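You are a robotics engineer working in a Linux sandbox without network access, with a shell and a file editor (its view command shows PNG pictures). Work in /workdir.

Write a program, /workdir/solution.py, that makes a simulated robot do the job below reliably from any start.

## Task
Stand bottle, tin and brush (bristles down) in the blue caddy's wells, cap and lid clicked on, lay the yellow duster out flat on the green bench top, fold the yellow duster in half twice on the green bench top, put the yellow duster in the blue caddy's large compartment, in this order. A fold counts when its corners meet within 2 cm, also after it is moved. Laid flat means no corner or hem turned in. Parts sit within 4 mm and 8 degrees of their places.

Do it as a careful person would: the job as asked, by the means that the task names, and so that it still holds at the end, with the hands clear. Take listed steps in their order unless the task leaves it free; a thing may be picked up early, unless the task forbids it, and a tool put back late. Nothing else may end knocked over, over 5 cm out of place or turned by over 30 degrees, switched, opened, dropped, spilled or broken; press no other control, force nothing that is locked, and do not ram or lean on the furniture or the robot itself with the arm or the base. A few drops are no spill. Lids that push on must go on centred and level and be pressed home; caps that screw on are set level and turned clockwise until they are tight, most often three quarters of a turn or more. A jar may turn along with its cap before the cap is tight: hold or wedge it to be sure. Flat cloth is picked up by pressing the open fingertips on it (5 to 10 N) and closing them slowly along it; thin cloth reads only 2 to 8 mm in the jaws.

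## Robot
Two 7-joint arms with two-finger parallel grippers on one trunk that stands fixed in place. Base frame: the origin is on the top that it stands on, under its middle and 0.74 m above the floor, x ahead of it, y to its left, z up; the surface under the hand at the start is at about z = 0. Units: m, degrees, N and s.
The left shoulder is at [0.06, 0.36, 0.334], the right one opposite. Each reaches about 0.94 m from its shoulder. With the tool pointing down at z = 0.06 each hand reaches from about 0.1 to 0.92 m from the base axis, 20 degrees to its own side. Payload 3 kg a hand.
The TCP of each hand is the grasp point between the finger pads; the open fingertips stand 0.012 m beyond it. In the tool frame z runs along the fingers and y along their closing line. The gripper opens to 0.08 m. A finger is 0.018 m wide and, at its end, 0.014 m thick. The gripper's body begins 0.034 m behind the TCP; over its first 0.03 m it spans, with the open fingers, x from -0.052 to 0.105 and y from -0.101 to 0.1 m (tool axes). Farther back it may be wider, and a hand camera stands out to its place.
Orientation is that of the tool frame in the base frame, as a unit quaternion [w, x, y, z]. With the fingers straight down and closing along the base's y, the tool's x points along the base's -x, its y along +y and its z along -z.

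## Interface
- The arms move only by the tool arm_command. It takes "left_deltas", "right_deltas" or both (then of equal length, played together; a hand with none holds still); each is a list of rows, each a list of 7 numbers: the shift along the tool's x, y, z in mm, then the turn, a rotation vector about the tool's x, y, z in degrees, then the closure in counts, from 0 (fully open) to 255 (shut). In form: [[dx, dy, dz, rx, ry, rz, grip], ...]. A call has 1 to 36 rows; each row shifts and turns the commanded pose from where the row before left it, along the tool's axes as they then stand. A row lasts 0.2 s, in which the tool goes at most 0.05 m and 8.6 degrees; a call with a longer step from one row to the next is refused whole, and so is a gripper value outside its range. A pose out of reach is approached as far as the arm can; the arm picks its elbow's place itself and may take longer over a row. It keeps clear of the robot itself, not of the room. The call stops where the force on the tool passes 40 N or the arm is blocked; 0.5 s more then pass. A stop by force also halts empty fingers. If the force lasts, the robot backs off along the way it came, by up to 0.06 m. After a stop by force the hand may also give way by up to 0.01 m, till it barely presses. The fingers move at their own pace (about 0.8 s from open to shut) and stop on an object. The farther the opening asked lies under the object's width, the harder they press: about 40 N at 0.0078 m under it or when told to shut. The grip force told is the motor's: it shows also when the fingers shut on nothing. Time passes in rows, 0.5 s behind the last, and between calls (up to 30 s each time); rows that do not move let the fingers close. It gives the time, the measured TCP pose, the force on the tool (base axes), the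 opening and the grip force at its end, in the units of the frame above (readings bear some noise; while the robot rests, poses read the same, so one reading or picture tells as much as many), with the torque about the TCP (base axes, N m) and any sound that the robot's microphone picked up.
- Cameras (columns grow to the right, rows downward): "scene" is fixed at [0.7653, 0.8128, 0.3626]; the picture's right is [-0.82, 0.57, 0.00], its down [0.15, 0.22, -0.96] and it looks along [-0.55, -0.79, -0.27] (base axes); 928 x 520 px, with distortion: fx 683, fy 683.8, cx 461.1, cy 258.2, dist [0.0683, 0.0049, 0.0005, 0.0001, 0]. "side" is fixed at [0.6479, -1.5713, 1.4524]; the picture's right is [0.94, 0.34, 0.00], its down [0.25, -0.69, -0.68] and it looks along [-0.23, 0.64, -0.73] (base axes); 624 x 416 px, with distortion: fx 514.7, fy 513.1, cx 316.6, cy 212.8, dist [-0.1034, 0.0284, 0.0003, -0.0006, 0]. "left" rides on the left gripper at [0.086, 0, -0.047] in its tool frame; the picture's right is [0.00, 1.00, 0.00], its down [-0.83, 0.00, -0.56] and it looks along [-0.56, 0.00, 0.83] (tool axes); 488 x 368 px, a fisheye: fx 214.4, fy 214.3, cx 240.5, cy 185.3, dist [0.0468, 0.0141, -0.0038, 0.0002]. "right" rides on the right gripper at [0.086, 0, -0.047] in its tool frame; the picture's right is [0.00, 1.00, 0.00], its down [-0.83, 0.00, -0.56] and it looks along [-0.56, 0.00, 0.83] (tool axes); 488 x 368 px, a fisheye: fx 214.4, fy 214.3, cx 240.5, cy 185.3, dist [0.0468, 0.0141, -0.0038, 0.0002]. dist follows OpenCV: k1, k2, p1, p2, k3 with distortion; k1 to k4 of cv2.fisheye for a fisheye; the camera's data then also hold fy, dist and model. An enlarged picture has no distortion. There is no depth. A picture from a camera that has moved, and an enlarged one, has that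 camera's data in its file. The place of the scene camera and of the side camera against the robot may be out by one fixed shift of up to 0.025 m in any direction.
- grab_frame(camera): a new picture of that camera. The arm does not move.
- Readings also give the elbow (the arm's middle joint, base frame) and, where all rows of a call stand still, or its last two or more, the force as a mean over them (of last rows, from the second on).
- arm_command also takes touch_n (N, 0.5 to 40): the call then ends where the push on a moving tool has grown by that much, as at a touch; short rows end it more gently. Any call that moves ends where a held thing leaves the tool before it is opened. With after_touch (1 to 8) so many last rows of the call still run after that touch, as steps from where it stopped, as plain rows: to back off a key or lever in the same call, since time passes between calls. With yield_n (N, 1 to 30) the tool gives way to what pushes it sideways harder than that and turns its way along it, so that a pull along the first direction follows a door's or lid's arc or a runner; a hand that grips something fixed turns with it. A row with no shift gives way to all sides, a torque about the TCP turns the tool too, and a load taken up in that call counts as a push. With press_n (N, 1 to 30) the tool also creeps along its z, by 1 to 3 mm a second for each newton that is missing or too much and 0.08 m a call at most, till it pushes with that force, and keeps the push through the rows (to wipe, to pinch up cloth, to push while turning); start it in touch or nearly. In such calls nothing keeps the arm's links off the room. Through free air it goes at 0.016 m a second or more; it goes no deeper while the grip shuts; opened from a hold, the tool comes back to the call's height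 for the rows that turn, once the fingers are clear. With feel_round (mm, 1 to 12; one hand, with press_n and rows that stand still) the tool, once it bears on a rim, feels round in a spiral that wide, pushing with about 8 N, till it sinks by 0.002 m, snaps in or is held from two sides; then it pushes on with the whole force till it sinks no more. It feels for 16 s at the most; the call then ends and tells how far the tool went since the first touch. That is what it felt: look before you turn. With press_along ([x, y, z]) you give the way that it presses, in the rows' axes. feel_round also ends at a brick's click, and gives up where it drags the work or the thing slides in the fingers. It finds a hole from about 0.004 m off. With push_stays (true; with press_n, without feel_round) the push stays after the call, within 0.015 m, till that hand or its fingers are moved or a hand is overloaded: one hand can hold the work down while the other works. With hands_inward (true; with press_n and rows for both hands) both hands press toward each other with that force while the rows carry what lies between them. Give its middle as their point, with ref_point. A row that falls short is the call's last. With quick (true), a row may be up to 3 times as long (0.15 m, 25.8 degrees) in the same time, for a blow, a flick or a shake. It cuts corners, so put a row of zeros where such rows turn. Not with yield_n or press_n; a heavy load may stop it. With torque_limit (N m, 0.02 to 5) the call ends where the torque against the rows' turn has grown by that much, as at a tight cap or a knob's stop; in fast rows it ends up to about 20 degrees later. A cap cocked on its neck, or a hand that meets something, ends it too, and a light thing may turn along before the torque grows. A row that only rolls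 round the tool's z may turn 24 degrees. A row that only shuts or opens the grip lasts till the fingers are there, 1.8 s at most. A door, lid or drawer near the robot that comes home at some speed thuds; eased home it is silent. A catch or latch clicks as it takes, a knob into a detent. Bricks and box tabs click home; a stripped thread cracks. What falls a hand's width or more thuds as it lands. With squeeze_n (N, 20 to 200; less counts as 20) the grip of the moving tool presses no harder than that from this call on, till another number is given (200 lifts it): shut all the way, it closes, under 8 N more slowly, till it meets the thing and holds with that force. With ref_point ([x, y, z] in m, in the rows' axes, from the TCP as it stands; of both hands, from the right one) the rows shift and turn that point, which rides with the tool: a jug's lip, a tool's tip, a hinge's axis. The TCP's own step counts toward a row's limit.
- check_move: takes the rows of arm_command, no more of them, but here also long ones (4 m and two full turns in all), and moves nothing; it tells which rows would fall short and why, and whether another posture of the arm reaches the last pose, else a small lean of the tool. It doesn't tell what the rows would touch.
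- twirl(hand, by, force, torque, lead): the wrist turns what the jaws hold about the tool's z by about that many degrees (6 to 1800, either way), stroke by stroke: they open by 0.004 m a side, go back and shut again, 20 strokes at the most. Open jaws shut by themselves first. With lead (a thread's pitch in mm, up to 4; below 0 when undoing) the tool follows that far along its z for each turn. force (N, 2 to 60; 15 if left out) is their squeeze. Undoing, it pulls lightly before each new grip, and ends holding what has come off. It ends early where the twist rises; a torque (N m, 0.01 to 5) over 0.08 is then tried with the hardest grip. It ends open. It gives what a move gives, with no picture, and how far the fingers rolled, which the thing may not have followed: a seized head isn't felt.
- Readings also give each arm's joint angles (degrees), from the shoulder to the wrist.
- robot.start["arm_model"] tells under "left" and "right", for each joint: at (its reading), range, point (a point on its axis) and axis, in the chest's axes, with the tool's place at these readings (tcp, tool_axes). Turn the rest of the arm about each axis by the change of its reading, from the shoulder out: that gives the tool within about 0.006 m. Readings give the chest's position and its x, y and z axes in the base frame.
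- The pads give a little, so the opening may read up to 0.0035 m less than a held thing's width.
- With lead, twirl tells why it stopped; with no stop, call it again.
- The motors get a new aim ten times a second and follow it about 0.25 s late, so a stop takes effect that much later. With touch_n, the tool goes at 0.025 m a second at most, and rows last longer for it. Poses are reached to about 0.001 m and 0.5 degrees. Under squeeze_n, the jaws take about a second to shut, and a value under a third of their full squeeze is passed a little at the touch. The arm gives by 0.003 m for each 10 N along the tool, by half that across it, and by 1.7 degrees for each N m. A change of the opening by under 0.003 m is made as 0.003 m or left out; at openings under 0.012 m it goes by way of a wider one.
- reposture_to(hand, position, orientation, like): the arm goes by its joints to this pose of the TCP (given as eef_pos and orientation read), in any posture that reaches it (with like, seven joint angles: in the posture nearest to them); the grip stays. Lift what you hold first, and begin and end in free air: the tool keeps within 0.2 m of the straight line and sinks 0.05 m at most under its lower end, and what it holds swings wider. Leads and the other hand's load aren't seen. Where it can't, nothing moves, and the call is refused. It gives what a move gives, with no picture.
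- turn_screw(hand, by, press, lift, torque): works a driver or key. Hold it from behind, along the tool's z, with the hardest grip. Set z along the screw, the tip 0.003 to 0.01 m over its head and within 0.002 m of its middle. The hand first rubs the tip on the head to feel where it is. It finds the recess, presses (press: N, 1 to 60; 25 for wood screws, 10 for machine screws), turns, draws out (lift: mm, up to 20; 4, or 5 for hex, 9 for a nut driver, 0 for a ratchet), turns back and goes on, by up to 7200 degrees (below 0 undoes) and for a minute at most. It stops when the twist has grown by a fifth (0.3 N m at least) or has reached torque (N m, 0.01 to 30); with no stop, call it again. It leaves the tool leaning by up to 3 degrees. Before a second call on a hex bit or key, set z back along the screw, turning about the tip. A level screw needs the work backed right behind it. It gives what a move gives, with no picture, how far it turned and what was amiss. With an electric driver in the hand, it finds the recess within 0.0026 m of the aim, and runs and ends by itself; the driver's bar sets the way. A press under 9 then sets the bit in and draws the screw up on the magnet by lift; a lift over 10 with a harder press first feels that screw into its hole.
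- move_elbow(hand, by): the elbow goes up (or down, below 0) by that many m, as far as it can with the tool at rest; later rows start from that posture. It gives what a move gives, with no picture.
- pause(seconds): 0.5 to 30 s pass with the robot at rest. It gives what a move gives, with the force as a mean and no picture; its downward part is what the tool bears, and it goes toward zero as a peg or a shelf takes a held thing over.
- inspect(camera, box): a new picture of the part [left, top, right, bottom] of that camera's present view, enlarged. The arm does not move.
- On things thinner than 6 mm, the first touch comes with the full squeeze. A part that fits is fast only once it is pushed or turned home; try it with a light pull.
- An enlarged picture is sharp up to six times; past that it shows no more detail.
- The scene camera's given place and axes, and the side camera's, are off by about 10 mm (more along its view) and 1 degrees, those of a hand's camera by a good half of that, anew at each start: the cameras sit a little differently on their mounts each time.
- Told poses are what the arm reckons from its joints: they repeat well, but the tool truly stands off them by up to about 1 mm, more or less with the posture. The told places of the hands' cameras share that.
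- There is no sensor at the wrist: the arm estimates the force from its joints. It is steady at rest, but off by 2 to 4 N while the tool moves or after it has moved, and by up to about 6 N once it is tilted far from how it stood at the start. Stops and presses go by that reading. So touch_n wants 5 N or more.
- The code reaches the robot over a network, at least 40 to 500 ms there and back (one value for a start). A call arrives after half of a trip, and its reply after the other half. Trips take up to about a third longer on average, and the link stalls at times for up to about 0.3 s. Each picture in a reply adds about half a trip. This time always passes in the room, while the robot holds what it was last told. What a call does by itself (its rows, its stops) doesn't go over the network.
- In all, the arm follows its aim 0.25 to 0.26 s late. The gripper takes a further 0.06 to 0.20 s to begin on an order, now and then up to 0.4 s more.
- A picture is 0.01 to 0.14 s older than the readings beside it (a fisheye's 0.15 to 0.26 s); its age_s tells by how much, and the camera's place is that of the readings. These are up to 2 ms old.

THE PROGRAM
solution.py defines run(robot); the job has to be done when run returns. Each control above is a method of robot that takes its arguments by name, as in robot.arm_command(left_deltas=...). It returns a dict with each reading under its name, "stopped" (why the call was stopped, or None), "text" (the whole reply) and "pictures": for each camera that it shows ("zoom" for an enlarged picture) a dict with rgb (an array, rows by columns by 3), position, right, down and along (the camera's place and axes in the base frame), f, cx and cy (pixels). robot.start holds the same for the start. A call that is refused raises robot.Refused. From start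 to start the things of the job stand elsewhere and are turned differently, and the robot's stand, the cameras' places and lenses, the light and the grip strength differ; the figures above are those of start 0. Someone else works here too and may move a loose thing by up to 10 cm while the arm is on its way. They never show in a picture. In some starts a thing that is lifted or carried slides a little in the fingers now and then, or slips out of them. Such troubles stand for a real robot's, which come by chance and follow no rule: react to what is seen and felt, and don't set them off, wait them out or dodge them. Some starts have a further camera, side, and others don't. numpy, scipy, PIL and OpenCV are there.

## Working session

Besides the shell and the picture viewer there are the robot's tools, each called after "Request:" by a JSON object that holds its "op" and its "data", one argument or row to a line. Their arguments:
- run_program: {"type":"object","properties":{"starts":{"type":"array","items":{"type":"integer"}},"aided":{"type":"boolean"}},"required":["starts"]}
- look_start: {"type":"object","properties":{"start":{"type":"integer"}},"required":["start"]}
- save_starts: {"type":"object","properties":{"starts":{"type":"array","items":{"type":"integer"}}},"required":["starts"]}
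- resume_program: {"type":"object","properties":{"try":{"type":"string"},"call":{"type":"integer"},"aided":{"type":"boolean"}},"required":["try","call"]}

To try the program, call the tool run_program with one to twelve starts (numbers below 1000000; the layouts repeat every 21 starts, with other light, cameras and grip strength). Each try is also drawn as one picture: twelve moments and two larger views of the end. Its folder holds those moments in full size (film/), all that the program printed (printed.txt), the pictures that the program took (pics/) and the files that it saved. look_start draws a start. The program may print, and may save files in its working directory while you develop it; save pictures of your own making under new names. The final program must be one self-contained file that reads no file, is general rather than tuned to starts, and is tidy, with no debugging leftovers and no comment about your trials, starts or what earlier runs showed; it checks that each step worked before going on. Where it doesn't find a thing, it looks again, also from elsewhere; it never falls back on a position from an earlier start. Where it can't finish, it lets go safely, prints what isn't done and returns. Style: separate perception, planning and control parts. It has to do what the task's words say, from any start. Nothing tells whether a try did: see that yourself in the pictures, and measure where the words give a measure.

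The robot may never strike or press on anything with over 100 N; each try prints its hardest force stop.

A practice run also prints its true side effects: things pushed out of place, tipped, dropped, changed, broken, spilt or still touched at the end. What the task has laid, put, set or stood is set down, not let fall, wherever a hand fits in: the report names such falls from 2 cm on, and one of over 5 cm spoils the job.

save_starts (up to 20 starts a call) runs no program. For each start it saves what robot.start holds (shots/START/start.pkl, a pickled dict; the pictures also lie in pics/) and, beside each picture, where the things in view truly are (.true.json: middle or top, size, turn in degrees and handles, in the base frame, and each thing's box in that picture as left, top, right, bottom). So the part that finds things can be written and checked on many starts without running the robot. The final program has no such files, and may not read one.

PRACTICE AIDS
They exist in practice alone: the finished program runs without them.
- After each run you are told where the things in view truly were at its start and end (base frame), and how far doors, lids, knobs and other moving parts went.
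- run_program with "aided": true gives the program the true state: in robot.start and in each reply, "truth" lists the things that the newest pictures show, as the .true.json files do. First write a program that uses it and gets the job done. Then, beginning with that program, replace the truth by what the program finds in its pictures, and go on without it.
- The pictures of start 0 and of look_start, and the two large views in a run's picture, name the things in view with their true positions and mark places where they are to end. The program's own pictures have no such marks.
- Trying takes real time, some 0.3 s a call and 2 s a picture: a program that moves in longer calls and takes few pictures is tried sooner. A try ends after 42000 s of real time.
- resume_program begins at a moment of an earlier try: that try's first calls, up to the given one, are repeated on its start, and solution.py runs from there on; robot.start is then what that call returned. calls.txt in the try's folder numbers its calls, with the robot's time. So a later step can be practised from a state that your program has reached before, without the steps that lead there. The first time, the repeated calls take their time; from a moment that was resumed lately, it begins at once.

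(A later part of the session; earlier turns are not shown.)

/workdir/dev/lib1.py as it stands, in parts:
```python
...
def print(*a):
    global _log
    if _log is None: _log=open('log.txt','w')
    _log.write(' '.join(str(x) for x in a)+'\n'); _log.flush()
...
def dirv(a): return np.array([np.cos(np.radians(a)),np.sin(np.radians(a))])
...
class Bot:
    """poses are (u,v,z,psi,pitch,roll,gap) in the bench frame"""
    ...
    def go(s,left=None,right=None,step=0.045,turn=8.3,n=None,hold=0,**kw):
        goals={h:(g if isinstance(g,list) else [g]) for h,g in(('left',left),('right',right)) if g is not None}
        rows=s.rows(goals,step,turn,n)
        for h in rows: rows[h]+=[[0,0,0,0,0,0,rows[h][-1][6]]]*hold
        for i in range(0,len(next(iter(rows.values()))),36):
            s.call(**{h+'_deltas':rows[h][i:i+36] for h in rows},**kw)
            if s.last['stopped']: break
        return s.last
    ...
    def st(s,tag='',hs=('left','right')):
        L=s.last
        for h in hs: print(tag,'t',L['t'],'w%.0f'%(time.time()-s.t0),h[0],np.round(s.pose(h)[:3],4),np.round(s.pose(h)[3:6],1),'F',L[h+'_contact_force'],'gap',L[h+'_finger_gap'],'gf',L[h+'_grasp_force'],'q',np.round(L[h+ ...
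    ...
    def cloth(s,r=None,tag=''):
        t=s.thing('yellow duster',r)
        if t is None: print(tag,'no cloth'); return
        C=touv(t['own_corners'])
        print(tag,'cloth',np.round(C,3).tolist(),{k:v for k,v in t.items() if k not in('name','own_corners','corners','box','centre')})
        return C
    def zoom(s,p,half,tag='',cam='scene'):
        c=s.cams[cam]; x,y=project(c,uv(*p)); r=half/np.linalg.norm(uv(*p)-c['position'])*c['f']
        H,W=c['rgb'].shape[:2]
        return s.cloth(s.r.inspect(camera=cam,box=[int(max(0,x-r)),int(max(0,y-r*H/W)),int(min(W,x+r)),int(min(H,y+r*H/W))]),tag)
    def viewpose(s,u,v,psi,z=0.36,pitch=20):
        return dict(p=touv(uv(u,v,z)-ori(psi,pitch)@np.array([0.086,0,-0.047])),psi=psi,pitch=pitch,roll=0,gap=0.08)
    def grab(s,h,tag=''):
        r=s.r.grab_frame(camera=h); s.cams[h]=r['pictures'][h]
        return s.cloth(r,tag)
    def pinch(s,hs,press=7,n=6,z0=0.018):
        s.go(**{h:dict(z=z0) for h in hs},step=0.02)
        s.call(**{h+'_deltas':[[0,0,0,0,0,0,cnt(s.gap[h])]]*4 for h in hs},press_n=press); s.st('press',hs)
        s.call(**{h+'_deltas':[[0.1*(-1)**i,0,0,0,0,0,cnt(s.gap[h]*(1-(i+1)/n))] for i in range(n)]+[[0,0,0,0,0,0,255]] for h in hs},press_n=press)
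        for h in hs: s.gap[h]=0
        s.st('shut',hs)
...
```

View /workdir/my/a.jpg

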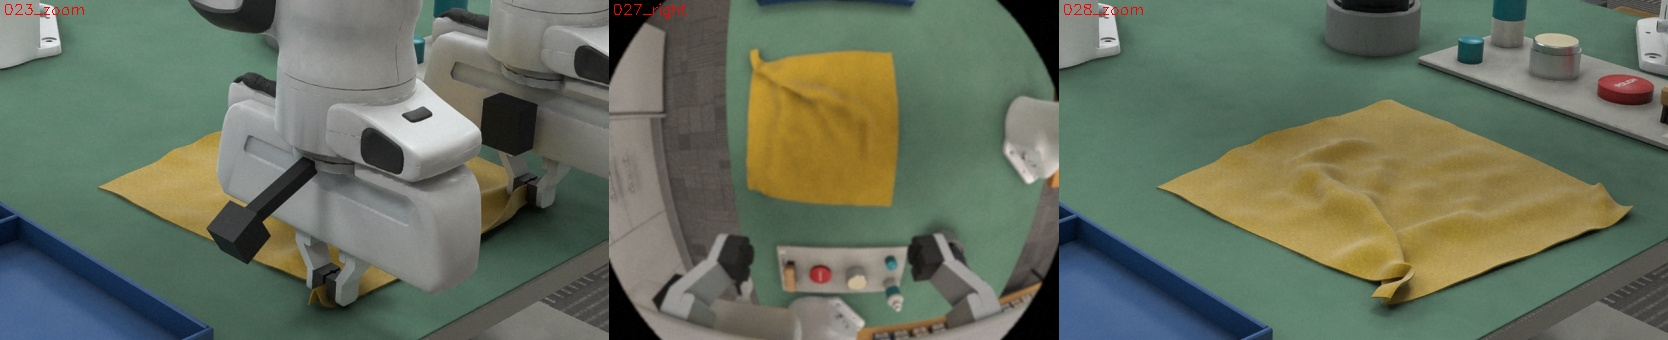

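```bash
cd /workdir; cat dev/lib1.py; ls runs; nproc; free -g
```

```text
import numpy as np, cv2, time, pickle, os
from scipy.spatial.transform import Rotation as Rot
np.set_printoptions(precision=4,suppress=True,linewidth=200)
_log=None
def print(*a):
    global _log
    if _log is None: _log=open('log.txt','w')
    _log.write(' '.join(str(x) for x in a)+'\n'); _log.flush()
S=np.sqrt(.5)
def uv(u,v,z=0): return np.array([S*(u+v),S*(v-u),z])
def touv(p): p=np.array(p,float); return np.stack([S*(p[...,0]-p[...,1]),S*(p[...,0]+p[...,1]),p[...,2]],-1)
def cnt(gap): return float(np.clip(255*(1-gap/0.08),0,255))
def qmat(q): return Rot.from_quat([q[1],q[2],q[3],q[0]]).as_matrix()
FL=np.diag([-1.,1,-1])
def ori(psi,pitch=0,roll=0):
    return Rot.from_euler('z',psi-45,degrees=True).as_matrix()@FL@Rot.from_euler('YX',[pitch,roll],degrees=True).as_matrix()
def wrap(a): return (a+180)%360-180
def dirv(a): return np.array([np.cos(np.radians(a)),np.sin(np.radians(a))])
def ang(d): return np.degrees(np.arctan2(d[1],d[0]))
MID={'left':-50,'right':135}
KEYS=['u','v','z','psi','pitch','roll','gap']
def project(c,P):
    P=np.asarray(P,float); d=P-c['position']
    x,y,z=d@c['right'],d@c['down'],d@c['along']
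    m=c.get('model')
    if m=='fisheye':
        r=np.hypot(x,y); t=np.arctan2(r,z); k=c['dist']; t2=t*t
        s=t*(1+t2*(k[0]+t2*(k[1]+t2*(k[2]+t2*k[3]))))/np.maximum(r,1e-9); x,y=x*s,y*s
    else:
        x,y=x/z,y/z
        if m=='radial':
            k=c['dist']; r2=x*x+y*y; s=1+r2*(k[0]+r2*(k[1]+r2*k[4])); x,y=x*s,y*s
    return np.stack([c['cx']+c['f']*x,c['cy']+c.get('fy',c['f'])*y],-1)
def ortho(c,u0,u1,v0,v1,z=0,res=0.001):
    U,V=np.meshgrid(np.arange(u0,u1,res),np.arange(v0,v1,res))
    q=project(c,np.stack([S*(U+V),S*(V-U),np.full_like(U,z)],-1)).astype(np.float32)
    return cv2.remap(c['rgb'],q[...,0],q[...,1],cv2.INTER_LINEAR)
def outline(c):
    im=cv2.GaussianBlur(ortho(c,0.0,0.56,-0.05,0.45,0.001).astype(np.float32),(0,0),0.8)+2
    y=np.log(im[...,0]/im[...,2])
    m=((y>0.3)&(np.log(im[...,0]/im[...,1])<0.5)).astype(np.uint8)
    cs,_=cv2.findContours(m,cv2.RETR_EXTERNAL,cv2.CHAIN_APPROX_NONE)
    return max(cs,key=cv2.contourArea)[:,0]*0.001+[0,-0.05]
def corner_near(c,p):
    o=outline(c); n=len(o); best=None
    for i in np.where(np.linalg.norm(o-p[:2],axis=1)<0.016)[0]:
        a=o[(i+18)%n]-o[i]; b=o[(i-18)%n]-o[i]; a/=np.linalg.norm(a); b/=np.linalg.norm(b)
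        t=np.degrees(np.arccos(a@b))
        if best is None or t<best[0]: best=(t,ang(a+b),o[i])
    return best
class Bot:
    """poses are (u,v,z,psi,pitch,roll,gap) in the bench frame"""
    def __init__(s,robot):
        s.r=robot; s.last=robot.start; s.t0=time.time()
        s.k=int(os.getcwd().split('start')[-1])
        if 'left_eef_pos' not in s.last: s.last=robot.pause(seconds=0.5)
        s.gap={h:(0 if s.last[h+'_grasp_force']>5 else s.last[h+'_finger_gap']) for h in MID}
        s.cams={k:v for k,v in robot.start['pictures'].items() if k in('scene','side')}
        if 'scene' not in s.cams: s.cams['scene']=pickle.load(open(f'/workdir/shots/{s.k}/start.pkl','rb'))['pictures']['scene']
    def pose(s,h):
        a=Rot.from_matrix(qmat(s.last[h+'_orientation'])@FL).as_euler('ZYX',degrees=True)
        return np.array([*touv(s.last[h+'_eef_pos']),MID[h]+wrap(a[0]+45-MID[h]),a[1],-a[2],s.gap[h]])
    def rows(s,goals,step,turn,n):
        cur={h:s.pose(h) for h in goals}; rows={h:[] for h in goals}
        for k in range(len(next(iter(goals.values())))):
            nxt={}; m=n or 1
            for h in goals:
                g=cur[h].copy()
                for a,x in goals[h][k].items():
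                    if a in KEYS: g[KEYS.index(a)]=x
                    elif a=='p': g[:len(x)]=x
                    else: g[KEYS.index(a[1:])]+=x
                d=g-cur[h]; nxt[h]=g
                m=max(m,int(np.ceil(np.linalg.norm(d[:3])/step-1e-6)),int(np.ceil(np.linalg.norm(d[3:6])/turn-1e-6)))
            for h in goals:
                for i in range(m):
                    a=cur[h]+(nxt[h]-cur[h])*i/m; b=cur[h]+(nxt[h]-cur[h])*(i+1)/m
                    Ra,Rb=ori(*a[3:6]),ori(*b[3:6])
                    rows[h].append([float(x) for x in [*(Ra.T@(uv(*b[:3])-uv(*a[:3]))*1000),*Rot.from_matrix(Ra.T@Rb).as_rotvec(degrees=True),cnt(b[6])]])
                cur[h]=nxt[h]; s.gap[h]=cur[h][6]
        return rows
    def go(s,left=None,right=None,step=0.045,turn=8.3,n=None,hold=0,**kw):
        goals={h:(g if isinstance(g,list) else [g]) for h,g in(('left',left),('right',right)) if g is not None}
        rows=s.rows(goals,step,turn,n)
        for h in rows: rows[h]+=[[0,0,0,0,0,0,rows[h][-1][6]]]*hold
        for i in range(0,len(next(iter(rows.values()))),36):
            s.call(**{h+'_deltas':rows[h][i:i+36] for h in rows},**kw)
            if s.last['stopped']: break
        return s.last
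    def call(s,**kw):
        s.last=s.r.arm_command(**kw)
        if s.last['stopped']: print('STOP',s.last['stopped'][:90])
        for k in s.last:
            if not k.startswith(('left_','right_','chest')) and k not in('t','text','stopped','truth','pictures') and 'allow a turn' not in k and 'stopped' not in k: print('   *',k,':',s.last[k])
        return s.last
    def fast(s,left=None,right=None,**kw): return s.go(left,right,step=0.07,turn=17,quick=True,**kw)
    def st(s,tag='',hs=('left','right')):
        L=s.last
        for h in hs: print(tag,'t',L['t'],'w%.0f'%(time.time()-s.t0),h[0],np.round(s.pose(h)[:3],4),np.round(s.pose(h)[3:6],1),'F',L[h+'_contact_force'],'gap',L[h+'_finger_gap'],'gf',L[h+'_grasp_force'],'q',np.round(L[h+'_joint angles']).astype(int))
    def thing(s,name,r=None):
        for t in (r or s.last).get('truth',[]):
            if t['name']==name: return t
    def cloth(s,r=None,tag=''):
        t=s.thing('yellow duster',r)
        if t is None: print(tag,'no cloth'); return
        C=touv(t['own_corners'])
        print(tag,'cloth',np.round(C,3).tolist(),{k:v for k,v in t.items() if k not in('name','own_corners','corners','box','centre')})
        return C
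    def zoom(s,p,half,tag='',cam='scene'):
        c=s.cams[cam]; x,y=project(c,uv(*p)); r=half/np.linalg.norm(uv(*p)-c['position'])*c['f']
        H,W=c['rgb'].shape[:2]
        return s.cloth(s.r.inspect(camera=cam,box=[int(max(0,x-r)),int(max(0,y-r*H/W)),int(min(W,x+r)),int(min(H,y+r*H/W))]),tag)
    def viewpose(s,u,v,psi,z=0.36,pitch=20):
        return dict(p=touv(uv(u,v,z)-ori(psi,pitch)@np.array([0.086,0,-0.047])),psi=psi,pitch=pitch,roll=0,gap=0.08)
    def grab(s,h,tag=''):
        r=s.r.grab_frame(camera=h); s.cams[h]=r['pictures'][h]
        return s.cloth(r,tag)
    def pinch(s,hs,press=7,n=6,z0=0.018):
        s.go(**{h:dict(z=z0) for h in hs},step=0.02)
        s.call(**{h+'_deltas':[[0,0,0,0,0,0,cnt(s.gap[h])]]*4 for h in hs},press_n=press); s.st('press',hs)
        s.call(**{h+'_deltas':[[0.1*(-1)**i,0,0,0,0,0,cnt(s.gap[h]*(1-(i+1)/n))] for i in range(n)]+[[0,0,0,0,0,0,255]] for h in hs},press_n=press)
        for h in hs: s.gap[h]=0
        s.st('shut',hs)
def near(psi,want): return want+((psi-want+90)%180-90)
003_start0
004_start0
005_start0
005_start1
005_start2
005_start3
006_start2
007_start1
007_start7
008_start1
008_start7
009_start1
009_start7
010_start1
010_start7
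011_start1
2
               total        used        free      shared  buff/cache   available
Mem:               3           0           3           0           0           3
Swap:              0           0           0
```

```bash
cd /workdir; cat dev/show.sh; cat dev/mont.py; cat dev/cam0.py; cat dev/oview.py; tail -60 solution.py; cat runs/011_start1/calls.txt
```

```text
#!/bin/bash
# usage: show.sh height cols  (shows the newest run number)
n=$(ls runs | cut -d_ -f1 | sort -n | tail -1)
F=""
for d in runs/${n}_*; do echo $d; cut -c1-230 $d/log.txt; tail -5 $d/printed.txt; F="$F $(ls $d/pics/*.png | grep -v 000_)"; done
python3 dev/mont.py my/a.jpg ${1:-300} ${2:-4} $F
import sys,cv2,numpy as np
def mont(files,out,h=480,cols=3,label=True):
    ims=[]
    for f in files:
        im=cv2.imread(f) if isinstance(f,str) else f
        im=cv2.resize(im,(int(im.shape[1]*h/im.shape[0]),h),interpolation=cv2.INTER_AREA if im.shape[0]>h else cv2.INTER_CUBIC)
        if label and isinstance(f,str): cv2.putText(im,f.split('/')[-1][:-4],(3,14),0,0.5,(0,0,255),1)
        ims.append(im)
    rows=[np.hstack(ims[i:i+cols]) for i in range(0,len(ims),cols)]
    W=max(r.shape[1] for r in rows)
    cv2.imwrite(out,np.vstack([np.pad(r,((0,0),(0,W-r.shape[1]),(0,0))) for r in rows]))
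if __name__=='__main__':
    mont(sys.argv[4:],sys.argv[1],int(sys.argv[2]),int(sys.argv[3]))
import numpy as np, cv2, json, pickle
def load_pic(path):
    d=json.load(open(path[:-4]+'.json')); d={k:(np.array(v) if isinstance(v,list) else v) for k,v in d.items()}
    d['rgb']=cv2.imread(path)[:,:,::-1].copy(); return d
def project(c,P):
    P=np.asarray(P,float); d=P-c['position']
    x,y,z=d@c['right'],d@c['down'],d@c['along']
    m=c.get('model')
    if m=='fisheye':
        r=np.hypot(x,y); t=np.arctan2(r,z); k=c['dist']; t2=t*t
        s=t*(1+t2*(k[0]+t2*(k[1]+t2*(k[2]+t2*k[3]))))/np.maximum(r,1e-9); x,y=x*s,y*s
    else:
        x,y=x/z,y/z
        if m=='radial':
            k=c['dist']; r2=x*x+y*y; s=1+r2*(k[0]+r2*(k[1]+r2*k[4]))
            x,y=x*s+2*k[2]*x*y+k[3]*(r2+2*x*x),y*s+k[2]*(r2+2*y*y)+2*k[3]*x*y
    return np.stack([c['cx']+c['f']*x,c['cy']+c.get('fy',c['f'])*y],-1)
def sample(c,P):
    q=project(c,P).astype(np.float32)
    return cv2.remap(c['rgb'],q[...,0],q[...,1],cv2.INTER_LINEAR)
S=np.sqrt(.5)
def ortho(c,u0,u1,v0,v1,z=0,res=0.001):
    U,V=np.meshgrid(np.arange(u0,u1,res),np.arange(v1,v0,-res))
    return sample(c,np.stack([S*(U+V),S*(V-U),np.full_like(U,z)],-1))
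import sys,re,ast; sys.path.insert(0,'dev')
from cam0 import *
def oview(path,C=None,box=(0.05,0.52,0.0,0.45),res=0.0008):
    c=load_pic(path); im=ortho(c,*box,0.001,res)[:,:,::-1].copy()
    if C is not None:
        for i,p in enumerate(C):
            P=np.array([S*(p[0]+p[1]),S*(p[1]-p[0]),p[2]]); P=c['position']+(P-c['position'])*(c['position'][2]-0.001)/(c['position'][2]-P[2])
            u,v=S*(P[0]-P[1]),S*(P[0]+P[1]); q=(int((u-box[0])/res),int((box[3]-v)/res))
            cv2.circle(im,q,3,(0,0,255),-1); cv2.putText(im,f'{i}:{p[2]*1000:.0f}',(q[0]+4,q[1]-4),0,0.5,(255,0,0),1)
    return im
                m=max(m,int(np.ceil(np.linalg.norm(d[:3])/step-1e-6)),int(np.ceil(np.linalg.norm(d[3:6])/turn-1e-6)))
            for h in goals:
                for i in range(m):
                    a=cur[h]+(nxt[h]-cur[h])*i/m; b=cur[h]+(nxt[h]-cur[h])*(i+1)/m
                    Ra,Rb=ori(*a[3:6]),ori(*b[3:6])
                    rows[h].append([float(x) for x in [*(Ra.T@(uv(*b[:3])-uv(*a[:3]))*1000),*Rot.from_matrix(Ra.T@Rb).as_rotvec(degrees=True),cnt(b[6])]])
                cur[h]=nxt[h]; s.gap[h]=cur[h][6]
        return rows
    def go(s,left=None,right=None,step=0.045,turn=8.3,n=None,hold=0,**kw):
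        goals={h:(g if isinstance(g,list) else [g]) for h,g in(('left',left),('right',right)) if g is not None}
        rows=s.rows(goals,step,turn,n)
        for h in rows: rows[h]+=[[0,0,0,0,0,0,rows[h][-1][6]]]*hold
        for i in range(0,len(next(iter(rows.values()))),36):
            s.call(**{h+'_deltas':rows[h][i:i+36] for h in rows},**kw)
            if s.last['stopped']: break
        return s.last
    def call(s,**kw):
        s.last=s.r.arm_command(**kw)
        if s.last['stopped']: print('STOP',s.last['stopped'][:90])
        for k in s.last:
            if not k.startswith(('left_','right_','chest')) and k not in('t','text','stopped','truth','pictures') and 'allow a turn' not in k and 'stopped' not in k: print('   *',k,':',s.last[k])
        return s.last
    def fast(s,left=None,right=None,**kw): return s.go(left,right,step=0.07,turn=17,quick=True,**kw)
    def st(s,tag='',hs=('left','right')):
        L=s.last
        for h in hs: print(tag,'t',L['t'],'w%.0f'%(time.time()-s.t0),h[0],np.round(s.pose(h)[:3],4),np.round(s.pose(h)[3:6],1),'F',L[h+'_contact_force'],'gap',L[h+'_finger_gap'],'gf',L[h+'_grasp_force'],'q',np.round(L[h+'_joint angles']).astype(int))
    def thing(s,name,r=None):
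        for t in (r or s.last).get('truth',[]):
            if t['name']==name: return t
    def cloth(s,r=None,tag=''):
        t=s.thing('yellow duster',r)
        if t is None: print(tag,'no cloth'); return
        C=touv(t['own_corners'])
        print(tag,'cloth',np.round(C,3).tolist(),{k:v for k,v in t.items() if k not in('name','own_corners','corners','box','centre')})
        return C
    def zoom(s,p,half,tag='',cam='scene'):
        c=s.cams[cam]; x,y=project(c,uv(*p)); r=half/np.linalg.norm(uv(*p)-c['position'])*c['f']
        H,W=c['rgb'].shape[:2]
        return s.cloth(s.r.inspect(camera=cam,box=[int(max(0,x-r)),int(max(0,y-r*H/W)),int(min(W,x+r)),int(min(H,y+r*H/W))]),tag)
    def viewpose(s,u,v,psi,z=0.36,pitch=20):
        return dict(p=touv(uv(u,v,z)-ori(psi,pitch)@np.array([0.086,0,-0.047])),psi=psi,pitch=pitch,roll=0,gap=0.08)
    def grab(s,h,tag=''):
        r=s.r.grab_frame(camera=h); s.cams[h]=r['pictures'][h]
        return s.cloth(r,tag)
    def pinch(s,hs,press=7,n=6,z0=0.018):
        s.go(**{h:dict(z=z0) for h in hs},step=0.02)
        s.call(**{h+'_deltas':[[0,0,0,0,0,0,cnt(s.gap[h])]]*4 for h in hs},press_n=press); s.st('press',hs)
        s.call(**{h+'_deltas':[[0.1*(-1)**i,0,0,0,0,0,cnt(s.gap[h]*(1-(i+1)/n))] for i in range(n)]+[[0,0,0,0,0,0,255]] for h in hs},press_n=press)
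        for h in hs: s.gap[h]=0
        s.st('shut',hs)
def near(psi,want): return want+((psi-want+90)%180-90)

def run(robot):
    b=Bot(robot)
    P=[(0.11,0.30),(0.17,0.24),(0.30,0.10),(0.365,0.03),(0.38,0.016)]
    b.go(left=[dict(v=v,z=z) for v,z in P],right=[dict(v=v,z=z) for v,z in P],step=0.03)
    b.st('laid'); b.zoom([0.28,0.25,0.02],0.25,'laid')
    b.go(left=[dict(gap=0.04),{},{},dict(dz=0.06)],right=[dict(gap=0.04),{},{},dict(dz=0.06)])
    b.go(left=dict(p=[0.1,0.38,0.2]),right=b.viewpose(0.28,0.25,180),hold=2)
    b.grab('right','flat'); b.zoom([0.28,0.25,0.02],0.25,'flat'); b.st()
1 2.2 s arm_command
2 3.9 s arm_command
3 4.9 s arm_command
4 6.2 s arm_command
5 9.2 s arm_command
6 11.8 s arm_command
7 11.8 s grab_frame
8 14.2 s arm_command
9 15.1 s arm_command
10 16.8 s arm_command
11 24.7 s arm_command
12 26.0 s arm_command
13 26.0 s grab_frame
14 28.2 s arm_command
15 28.3 s inspect
16 29.5 s arm_command
17 33.6 s arm_command
18 33.6 s inspect
19 40.1 s arm_command
20 42.4 s arm_command
21 42.5 s grab_frame
22 42.6 s inspect
```

View /workdir/start0/pics/000_scene.png

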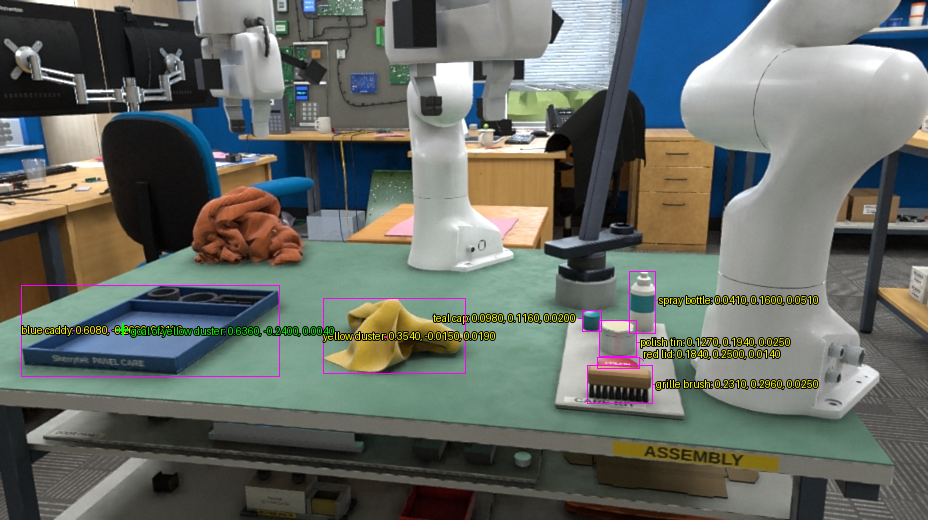

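```bash
cd /workdir; ls runs/011_start1 runs/011_start1/pics; cat runs/011_start1/log.txt; python3 -c "
import json
d=json.load(open('shots/0/pics/000_scene.true.json'))
print(json.dumps(d)[:5000])"; bash dev/show.sh 400 3
```

```text
runs/011_start1:
calls.txt
film
film.png
log.txt
pics
printed.txt
solution.py

runs/011_start1/pics:
023_zoom.json
023_zoom.png
027_right.json
027_right.png
028_zoom.json
028_zoom.png
laid t 33.6 w49 l [0.1643 0.3803 0.017 ] [-0.2 -0.3  0. ] F [2.2, -1.4, 1.3] gap 0.0024 gf 32.2 q [ 21  21   6 154 -25   5   6]
laid t 33.6 w49 r [0.3945 0.3802 0.0157] [180.    0.   -0.4] F [-1.4, 1.2, 3.2] gap 0.0024 gf 32.2 q [ 30  40   6 113  -8  28 -94]
laid cloth [[0.417, 0.379, 0.003], [0.409, 0.14, 0.001], [0.114, 0.128, 0.001], [0.146, 0.381, 0.017]] {'top_z': 0.02, 'lies_open': 0.85}
flat cloth [[0.415, 0.381, 0.009], [0.409, 0.14, 0.001], [0.115, 0.13, 0.001], [0.153, 0.412, 0.008]] {'top_z': 0.022, 'lies_open': 0.87}
flat cloth [[0.415, 0.381, 0.009], [0.409, 0.14, 0.001], [0.115, 0.13, 0.001], [0.153, 0.412, 0.008]] {'top_z': 0.022, 'lies_open': 0.87}
 t 42.4 w120 l [0.1003 0.3795 0.2   ] [-0.2 -0.1 -0. ] F [0.2, 0.8, -0.7] gap 0.0403 gf 0.1 q [ 13 -29  21 168  15  40 -26]
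 t 42.4 w120 r [0.215  0.2504 0.2864] [179.9  19.8   0. ] F [1.9, -1.0, -0.3] gap 0.0799 gf 0.1 q [ 47  -7  14 134 -20  61 -63]
{"time_s": 0.0, "things": [{"name": "spray bottle", "centre": [0.041, 0.16, 0.051], "size": [0.034, 0.034, 0.086], "yaw": 134.0, "tilt": 0, "foot_top_z": [0.008, 0.094], "box": [629, 271, 655, 333]}, {"name": "polish tin", "centre": [0.127, 0.194, 0.025], "size": [0.048, 0.048, 0.034], "yaw": 134.0, "tilt": 0, "foot_top_z": [0.008, 0.042], "box": [599, 320, 636, 356]}, {"name": "grille brush", "centre": [0.231, 0.296, 0.025], "size": [0.07, 0.022, 0.034], "yaw": 134.0, "tilt": 0, "foot_top_z": [0.008, 0.042], "box": [587, 365, 652, 403]}, {"name": "teal cap", "centre": [0.098, 0.116, 0.02], "size": [0.026, 0.026, 0.023], "yaw": 134.0, "tilt": 0, "foot_top_z": [0.008, 0.031], "box": [582, 310, 601, 331]}, {"name": "red lid", "centre": [0.184, 0.25, 0.014], "size": [0.05, 0.05, 0.013], "yaw": 134.0, "tilt": 0, "foot_top_z": [0.008, 0.021], "box": [597, 357, 639, 368]}, {"name": "yellow duster", "centre": [0.354, -0.015, 0.019], "corners": [[0.46, -0.025, 0.001], [0.408, 0.07, 0.016], [0.282, 0.056, 0.015], [0.332, -0.123, 0.001]], "top_z": 0.068, "own_corners": [[0.332, -0.123, 0.001], [0.287, -0.022, 0.001], [0.302, -0.011, 0.013], [0.46, -0.025, 0.001]], "lies_open": 0.25, "box": [323, 298, 465, 373]}, {"name": "green bench top", "top": [0.248, -0.177, 0.0], "size": [1.19, 0.79], "yaw": 135.0}, {"name": "blue caddy's large compartment", "top": [0.636, -0.24, 0.004], "size": [0.208, 0.198], "yaw": 135.0}, {"name": "blue caddy", "centre": [0.608, -0.269, 0.013], "size": [0.22, 0.29, 0.026], "yaw": 135.0, "tilt": 0, "foot_top_z": [0.0, 0.026], "box": [21, 285, 279, 376]}]}
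runs/011_start1
laid t 33.6 w49 l [0.1643 0.3803 0.017 ] [-0.2 -0.3  0. ] F [2.2, -1.4, 1.3] gap 0.0024 gf 32.2 q [ 21  21   6 154 -25   5   6]
laid t 33.6 w49 r [0.3945 0.3802 0.0157] [180.    0.   -0.4] F [-1.4, 1.2, 3.2] gap 0.0024 gf 32.2 q [ 30  40   6 113  -8  28 -94]
laid cloth [[0.417, 0.379, 0.003], [0.409, 0.14, 0.001], [0.114, 0.128, 0.001], [0.146, 0.381, 0.017]] {'top_z': 0.02, 'lies_open': 0.85}
flat cloth [[0.415, 0.381, 0.009], [0.409, 0.14, 0.001], [0.115, 0.13, 0.001], [0.153, 0.412, 0.008]] {'top_z': 0.022, 'lies_open': 0.87}
flat cloth [[0.415, 0.381, 0.009], [0.409, 0.14, 0.001], [0.115, 0.13, 0.001], [0.153, 0.412, 0.008]] {'top_z': 0.022, 'lies_open': 0.87}
 t 42.4 w120 l [0.1003 0.3795 0.2   ] [-0.2 -0.1 -0. ] F [0.2, 0.8, -0.7] gap 0.0403 gf 0.1 q [ 13 -29  21 168  15  40 -26]
 t 42.4 w120 r [0.215  0.2504 0.2864] [179.9  19.8   0. ] F [1.9, -1.0, -0.3] gap 0.0799 gf 0.1 q [ 47  -7  14 134 -20  61 -63]
```

View /workdir/my/a.jpg

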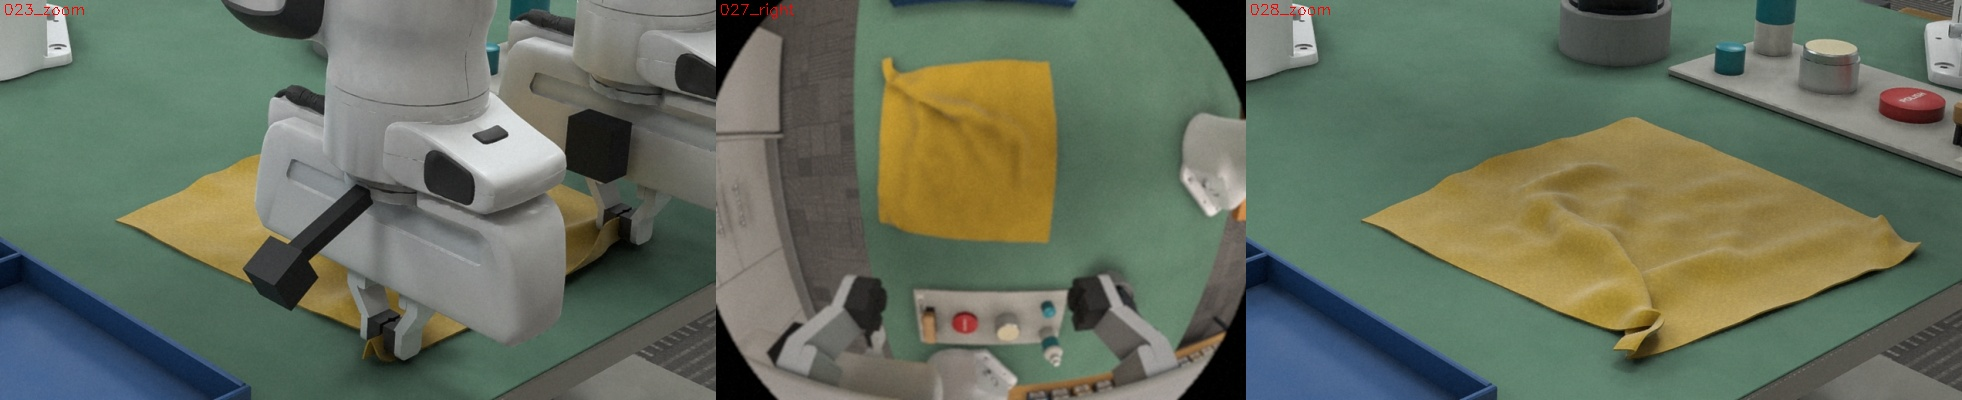

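```bash
cd /workdir; cat >> dev/lib1.py <<'EOF'
def tipzoom(b,h,tag=''):
    return b.cloth(b.r.inspect(camera=h,box=[150,200,330,368]),tag)
EOF
cat dev/lib1.py > solution.py; cat >> solution.py <<'EOF'
def run(robot):
    b=Bot(robot)
    c2=np.array([.115,.13]); c1=np.array([.409,.14])
    pl=c2+[0.016,0.014]; pr=c1+0.02*dirv(135)
    b.go(left=[dict(p=[*pl,0.10],psi=0,gap=0.05),dict(z=0.03)],right=[dict(p=[*pr,0.10],psi=225,pitch=0,gap=0.05),dict(z=0.03)])
    b.pinch(['left','right'],n=4)
    b.zoom([*pr,0.02],0.07,'pinch r'); b.zoom([*pl,0.02],0.07,'pinch l')
    b.go(left=dict(dz=0.05,dv=0.01),right=dict(dz=0.05,dv=0.01)); b.st('up')
    b.zoom([*pr,0.05],0.07,'up r'); tipzoom(b,'left'); tipzoom(b,'right')
    P=[(0.22,0.20),(0.36,0.33),(0.40,0.33)]
    b.go(left=[dict(v=v,z=z,u=0.14) for v,z in P],right=[dict(v=v,z=z,u=0.405) for v,z in P],hold=3); b.st('hang')
    b.zoom([0.28,0.4,0.17],0.33,'hang')
    P=[(0.39,0.28),(0.34,0.22),(0.21,0.08),(0.15,0.025),(0.125,0.015)]
    b.go(left=[dict(v=v,z=z) for v,z in P],right=[dict(v=v,z=z) for v,z in P],step=0.03)
    b.st('laid')
    b.go(left=[dict(gap=0.03,dv=-0.015),{},dict(dz=0.06)],right=[dict(gap=0.03,dv=-0.0106,du=0.0106),{},dict(dz=0.06)])
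    b.go(left=dict(p=[0.1,0.38,0.2]),right=b.viewpose(0.28,0.25,180),hold=2)
    b.grab('right','flat'); b.zoom([0.28,0.25,0.02],0.25,'flat'); b.st()
EOF
```

```text
(no output)
```

Request:
{"op": "resume_program", "data": {
  "try": "011_start1",
  "call": 20,
  "aided": true
}}

```text
start 1: the program ran to its end; ended at 65 s after 17 calls; force stops 1, the hardest at 40 N; side effects: none; picture: runs/012_start1/film.png
truly, at the start (base frame, m): spray bottle middle [0.016, 0.139, 0.051], turned 134.0 degrees; polish tin middle [0.102, 0.173, 0.025], turned 134.0 degrees; grille brush middle [0.207, 0.274, 0.025], turned 134.0 degrees; teal cap middle [0.073, 0.095, 0.02], turned 134.0 degrees; red lid middle [0.16, 0.228, 0.014], turned 134.0 degrees; yellow duster middle [0.354, -0.015, 0.019], its own corners [[0.332, -0.123, 0.001], [0.287, -0.022, 0.001], [0.302, -0.011, 0.013], [0.46, -0.025, 0.001]], 25% lying open; green bench top top [0.247, -0.177, 0.0], turned 135.0 degrees; blue caddy's large compartment top [0.636, -0.24, 0.004], turned 135.0 degrees; blue caddy middle [0.608, -0.269, 0.013], turned 135.0 degrees
truly, at the end (base frame, m): spray bottle middle [0.016, 0.139, 0.051], turned 134.0 degrees; polish tin middle [0.102, 0.173, 0.025], turned 134.0 degrees; grille brush middle [0.207, 0.274, 0.025], turned 134.0 degrees; teal cap middle [0.073, 0.095, 0.02], turned 134.0 degrees; red lid middle [0.16, 0.228, 0.014], turned 134.0 degrees; yellow duster middle [0.379, -0.034, 0.002], its own corners [[0.585, -0.045, 0.001], [0.369, -0.215, 0.001], [0.171, -0.019, 0.006], [0.394, 0.16, 0.007]], 96% lying open; green bench top top [0.247, -0.177, 0.0], turned 135.0 degrees; blue caddy's large compartment top [0.636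, -0.24, 0.004], turned 135.0 degrees; care kit board middle [0.124, 0.194, 0.004], turned 134.0 degrees
```

```bash
cd /workdir; bash dev/show.sh 400 3
```

```text
runs/012_start1
press t 47.0 w21 l [0.131  0.1448 0.015 ] [ 0.1 -0.1  0.2] F [-0.3, 0.8, 1.4] gap 0.0504 gf 0.0 q [ 40  23  17 153 -52   8  63]
press t 47.0 w21 r [0.3958 0.1553 0.0133] [225.5   0.3   0.3] F [1.6, 1.9, 6.7] gap 0.0502 gf 0.8 q [  35   21   -2  156   14    3 -161]
STOP stopped in row 5 (right hand): the force on the tool passed its limit at 40 N (the reading
   * stops so far : 1, the hardest at 40 N
shut t 51.5 w54 l [0.1321 0.1445 0.0143] [ 0.2 -0.1 -0.1] F [1.4, 0.1, 1.8] gap 0.0019 gf 32.2 q [ 40  23  17 152 -52   9  64]
shut t 51.5 w54 r [0.3965 0.1546 0.0142] [225.1   0.3  -0. ] F [0.4, 1.7, 1.4] gap 0.0024 gf 32.1 q [  35   21   -2  156   13    3 -160]
pinch r cloth [[0.422, 0.395, 0.001], [0.394, 0.152, 0.001], [0.122, 0.144, 0.011], [0.148, 0.405, 0.008]] {'top_z': 0.02, 'lies_open': 0.89}
pinch l cloth [[0.422, 0.395, 0.001], [0.394, 0.152, 0.001], [0.122, 0.144, 0.011], [0.148, 0.405, 0.008]] {'top_z': 0.019, 'lies_open': 0.89}
   * stops so far : 1, the hardest at 40 N
up t 52.8 w67 l [0.1319 0.1547 0.0641] [ 0.2 -0.1 -0.1] F [1.0, -0.5, 1.1] gap 0.0019 gf 31.5 q [ 24  12  36 158 -33  14  46]
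up t 52.8 w67 r [0.3961 0.1647 0.063 ] [225.1   0.3  -0. ] F [0.3, 0.1, -1.5] gap 0.0024 gf 31.9 q [  41   11   -9  157    8   12 -155]
up r cloth [[0.421, 0.397, 0.001], [0.394, 0.162, 0.051], [0.121, 0.155, 0.061], [0.148, 0.402, 0.008]] {'top_z': 0.069, 'lies_open': 0.85}
 cloth [[0.421, 0.397, 0.001], [0.394, 0.162, 0.051], [0.121, 0.155, 0.061], [0.148, 0.402, 0.008]] {'top_z': 0.069, 'lies_open': 0.85}
 cloth [[0.421, 0.397, 0.001], [0.394, 0.162, 0.051], [0.121, 0.155, 0.06], [0.148, 0.402, 0.008]] {'top_z': 0.069, 'lies_open': 0.85}
   * stops so far : 1, the hardest at 40 N
hang t 56.4 w99 l [0.1395 0.3996 0.3297] [ 0.3 -0.1 -0.1] F [0.4, -1.3, 0.9] gap 0.0019 gf 32.2 q [ 10 -34  18 150  11  63 -25]
hang t 56.4 w99 r [0.405  0.4002 0.3305] [225.1   0.3  -0. ] F [-0.1, -0.7, -0.2] gap 0.0024 gf 32.2 q [  42   13   -8  102    2   65 -146]
hang cloth [[0.448, 0.385, 0.077], [0.403, 0.397, 0.318], [0.129, 0.399, 0.326], [0.173, 0.385, 0.058]] {'top_z': 0.336, 'lies_open': 0.14}
   * stops so far : 1, the hardest at 40 N
laid t 60.4 w144 l [0.1389 0.126  0.0143] [ 0.2 -0.1 -0.1] F [2.0, -0.4, 1.0] gap 0.0019 gf 32.4 q [ 43  24  18 151 -49  10  63]
laid t 60.4 w144 r [0.4043 0.1252 0.0155] [225.1   0.3  -0. ] F [1.3, 0.6, 0.7] gap 0.0024 gf 31.8 q [  32   19    0  160   15    0 -164]
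   * stops so far : 1, the hardest at 40 N
   * stops so far : 1, the hardest at 40 N
flat cloth [[0.445, 0.382, 0.001], [0.413, 0.109, 0.001], [0.134, 0.107, 0.006], [0.165, 0.392, 0.007]] {'top_z': 0.019, 'lies_open': 0.96}
flat cloth [[0.445, 0.382, 0.001], [0.413, 0.109, 0.001], [0.134, 0.107, 0.006], [0.165, 0.392, 0.007]] {'top_z': 0.019, 'lies_open': 0.96}
 t 64.3 w169 l [0.0995 0.3795 0.1999] [ 0.2 -0.  -0.3] F [1.4, 0.8, 1.0] gap 0.03 gf 0.1 q [ 11 -29  23 168  17  40 -26]
 t 64.3 w169 r [0.2157 0.2505 0.2869] [179.8  20.   -0.1] F [1.0, 0.3, -0.9] gap 0.0799 gf 0.1 q [ 47  -7  14 134 -20  61 -63]
```

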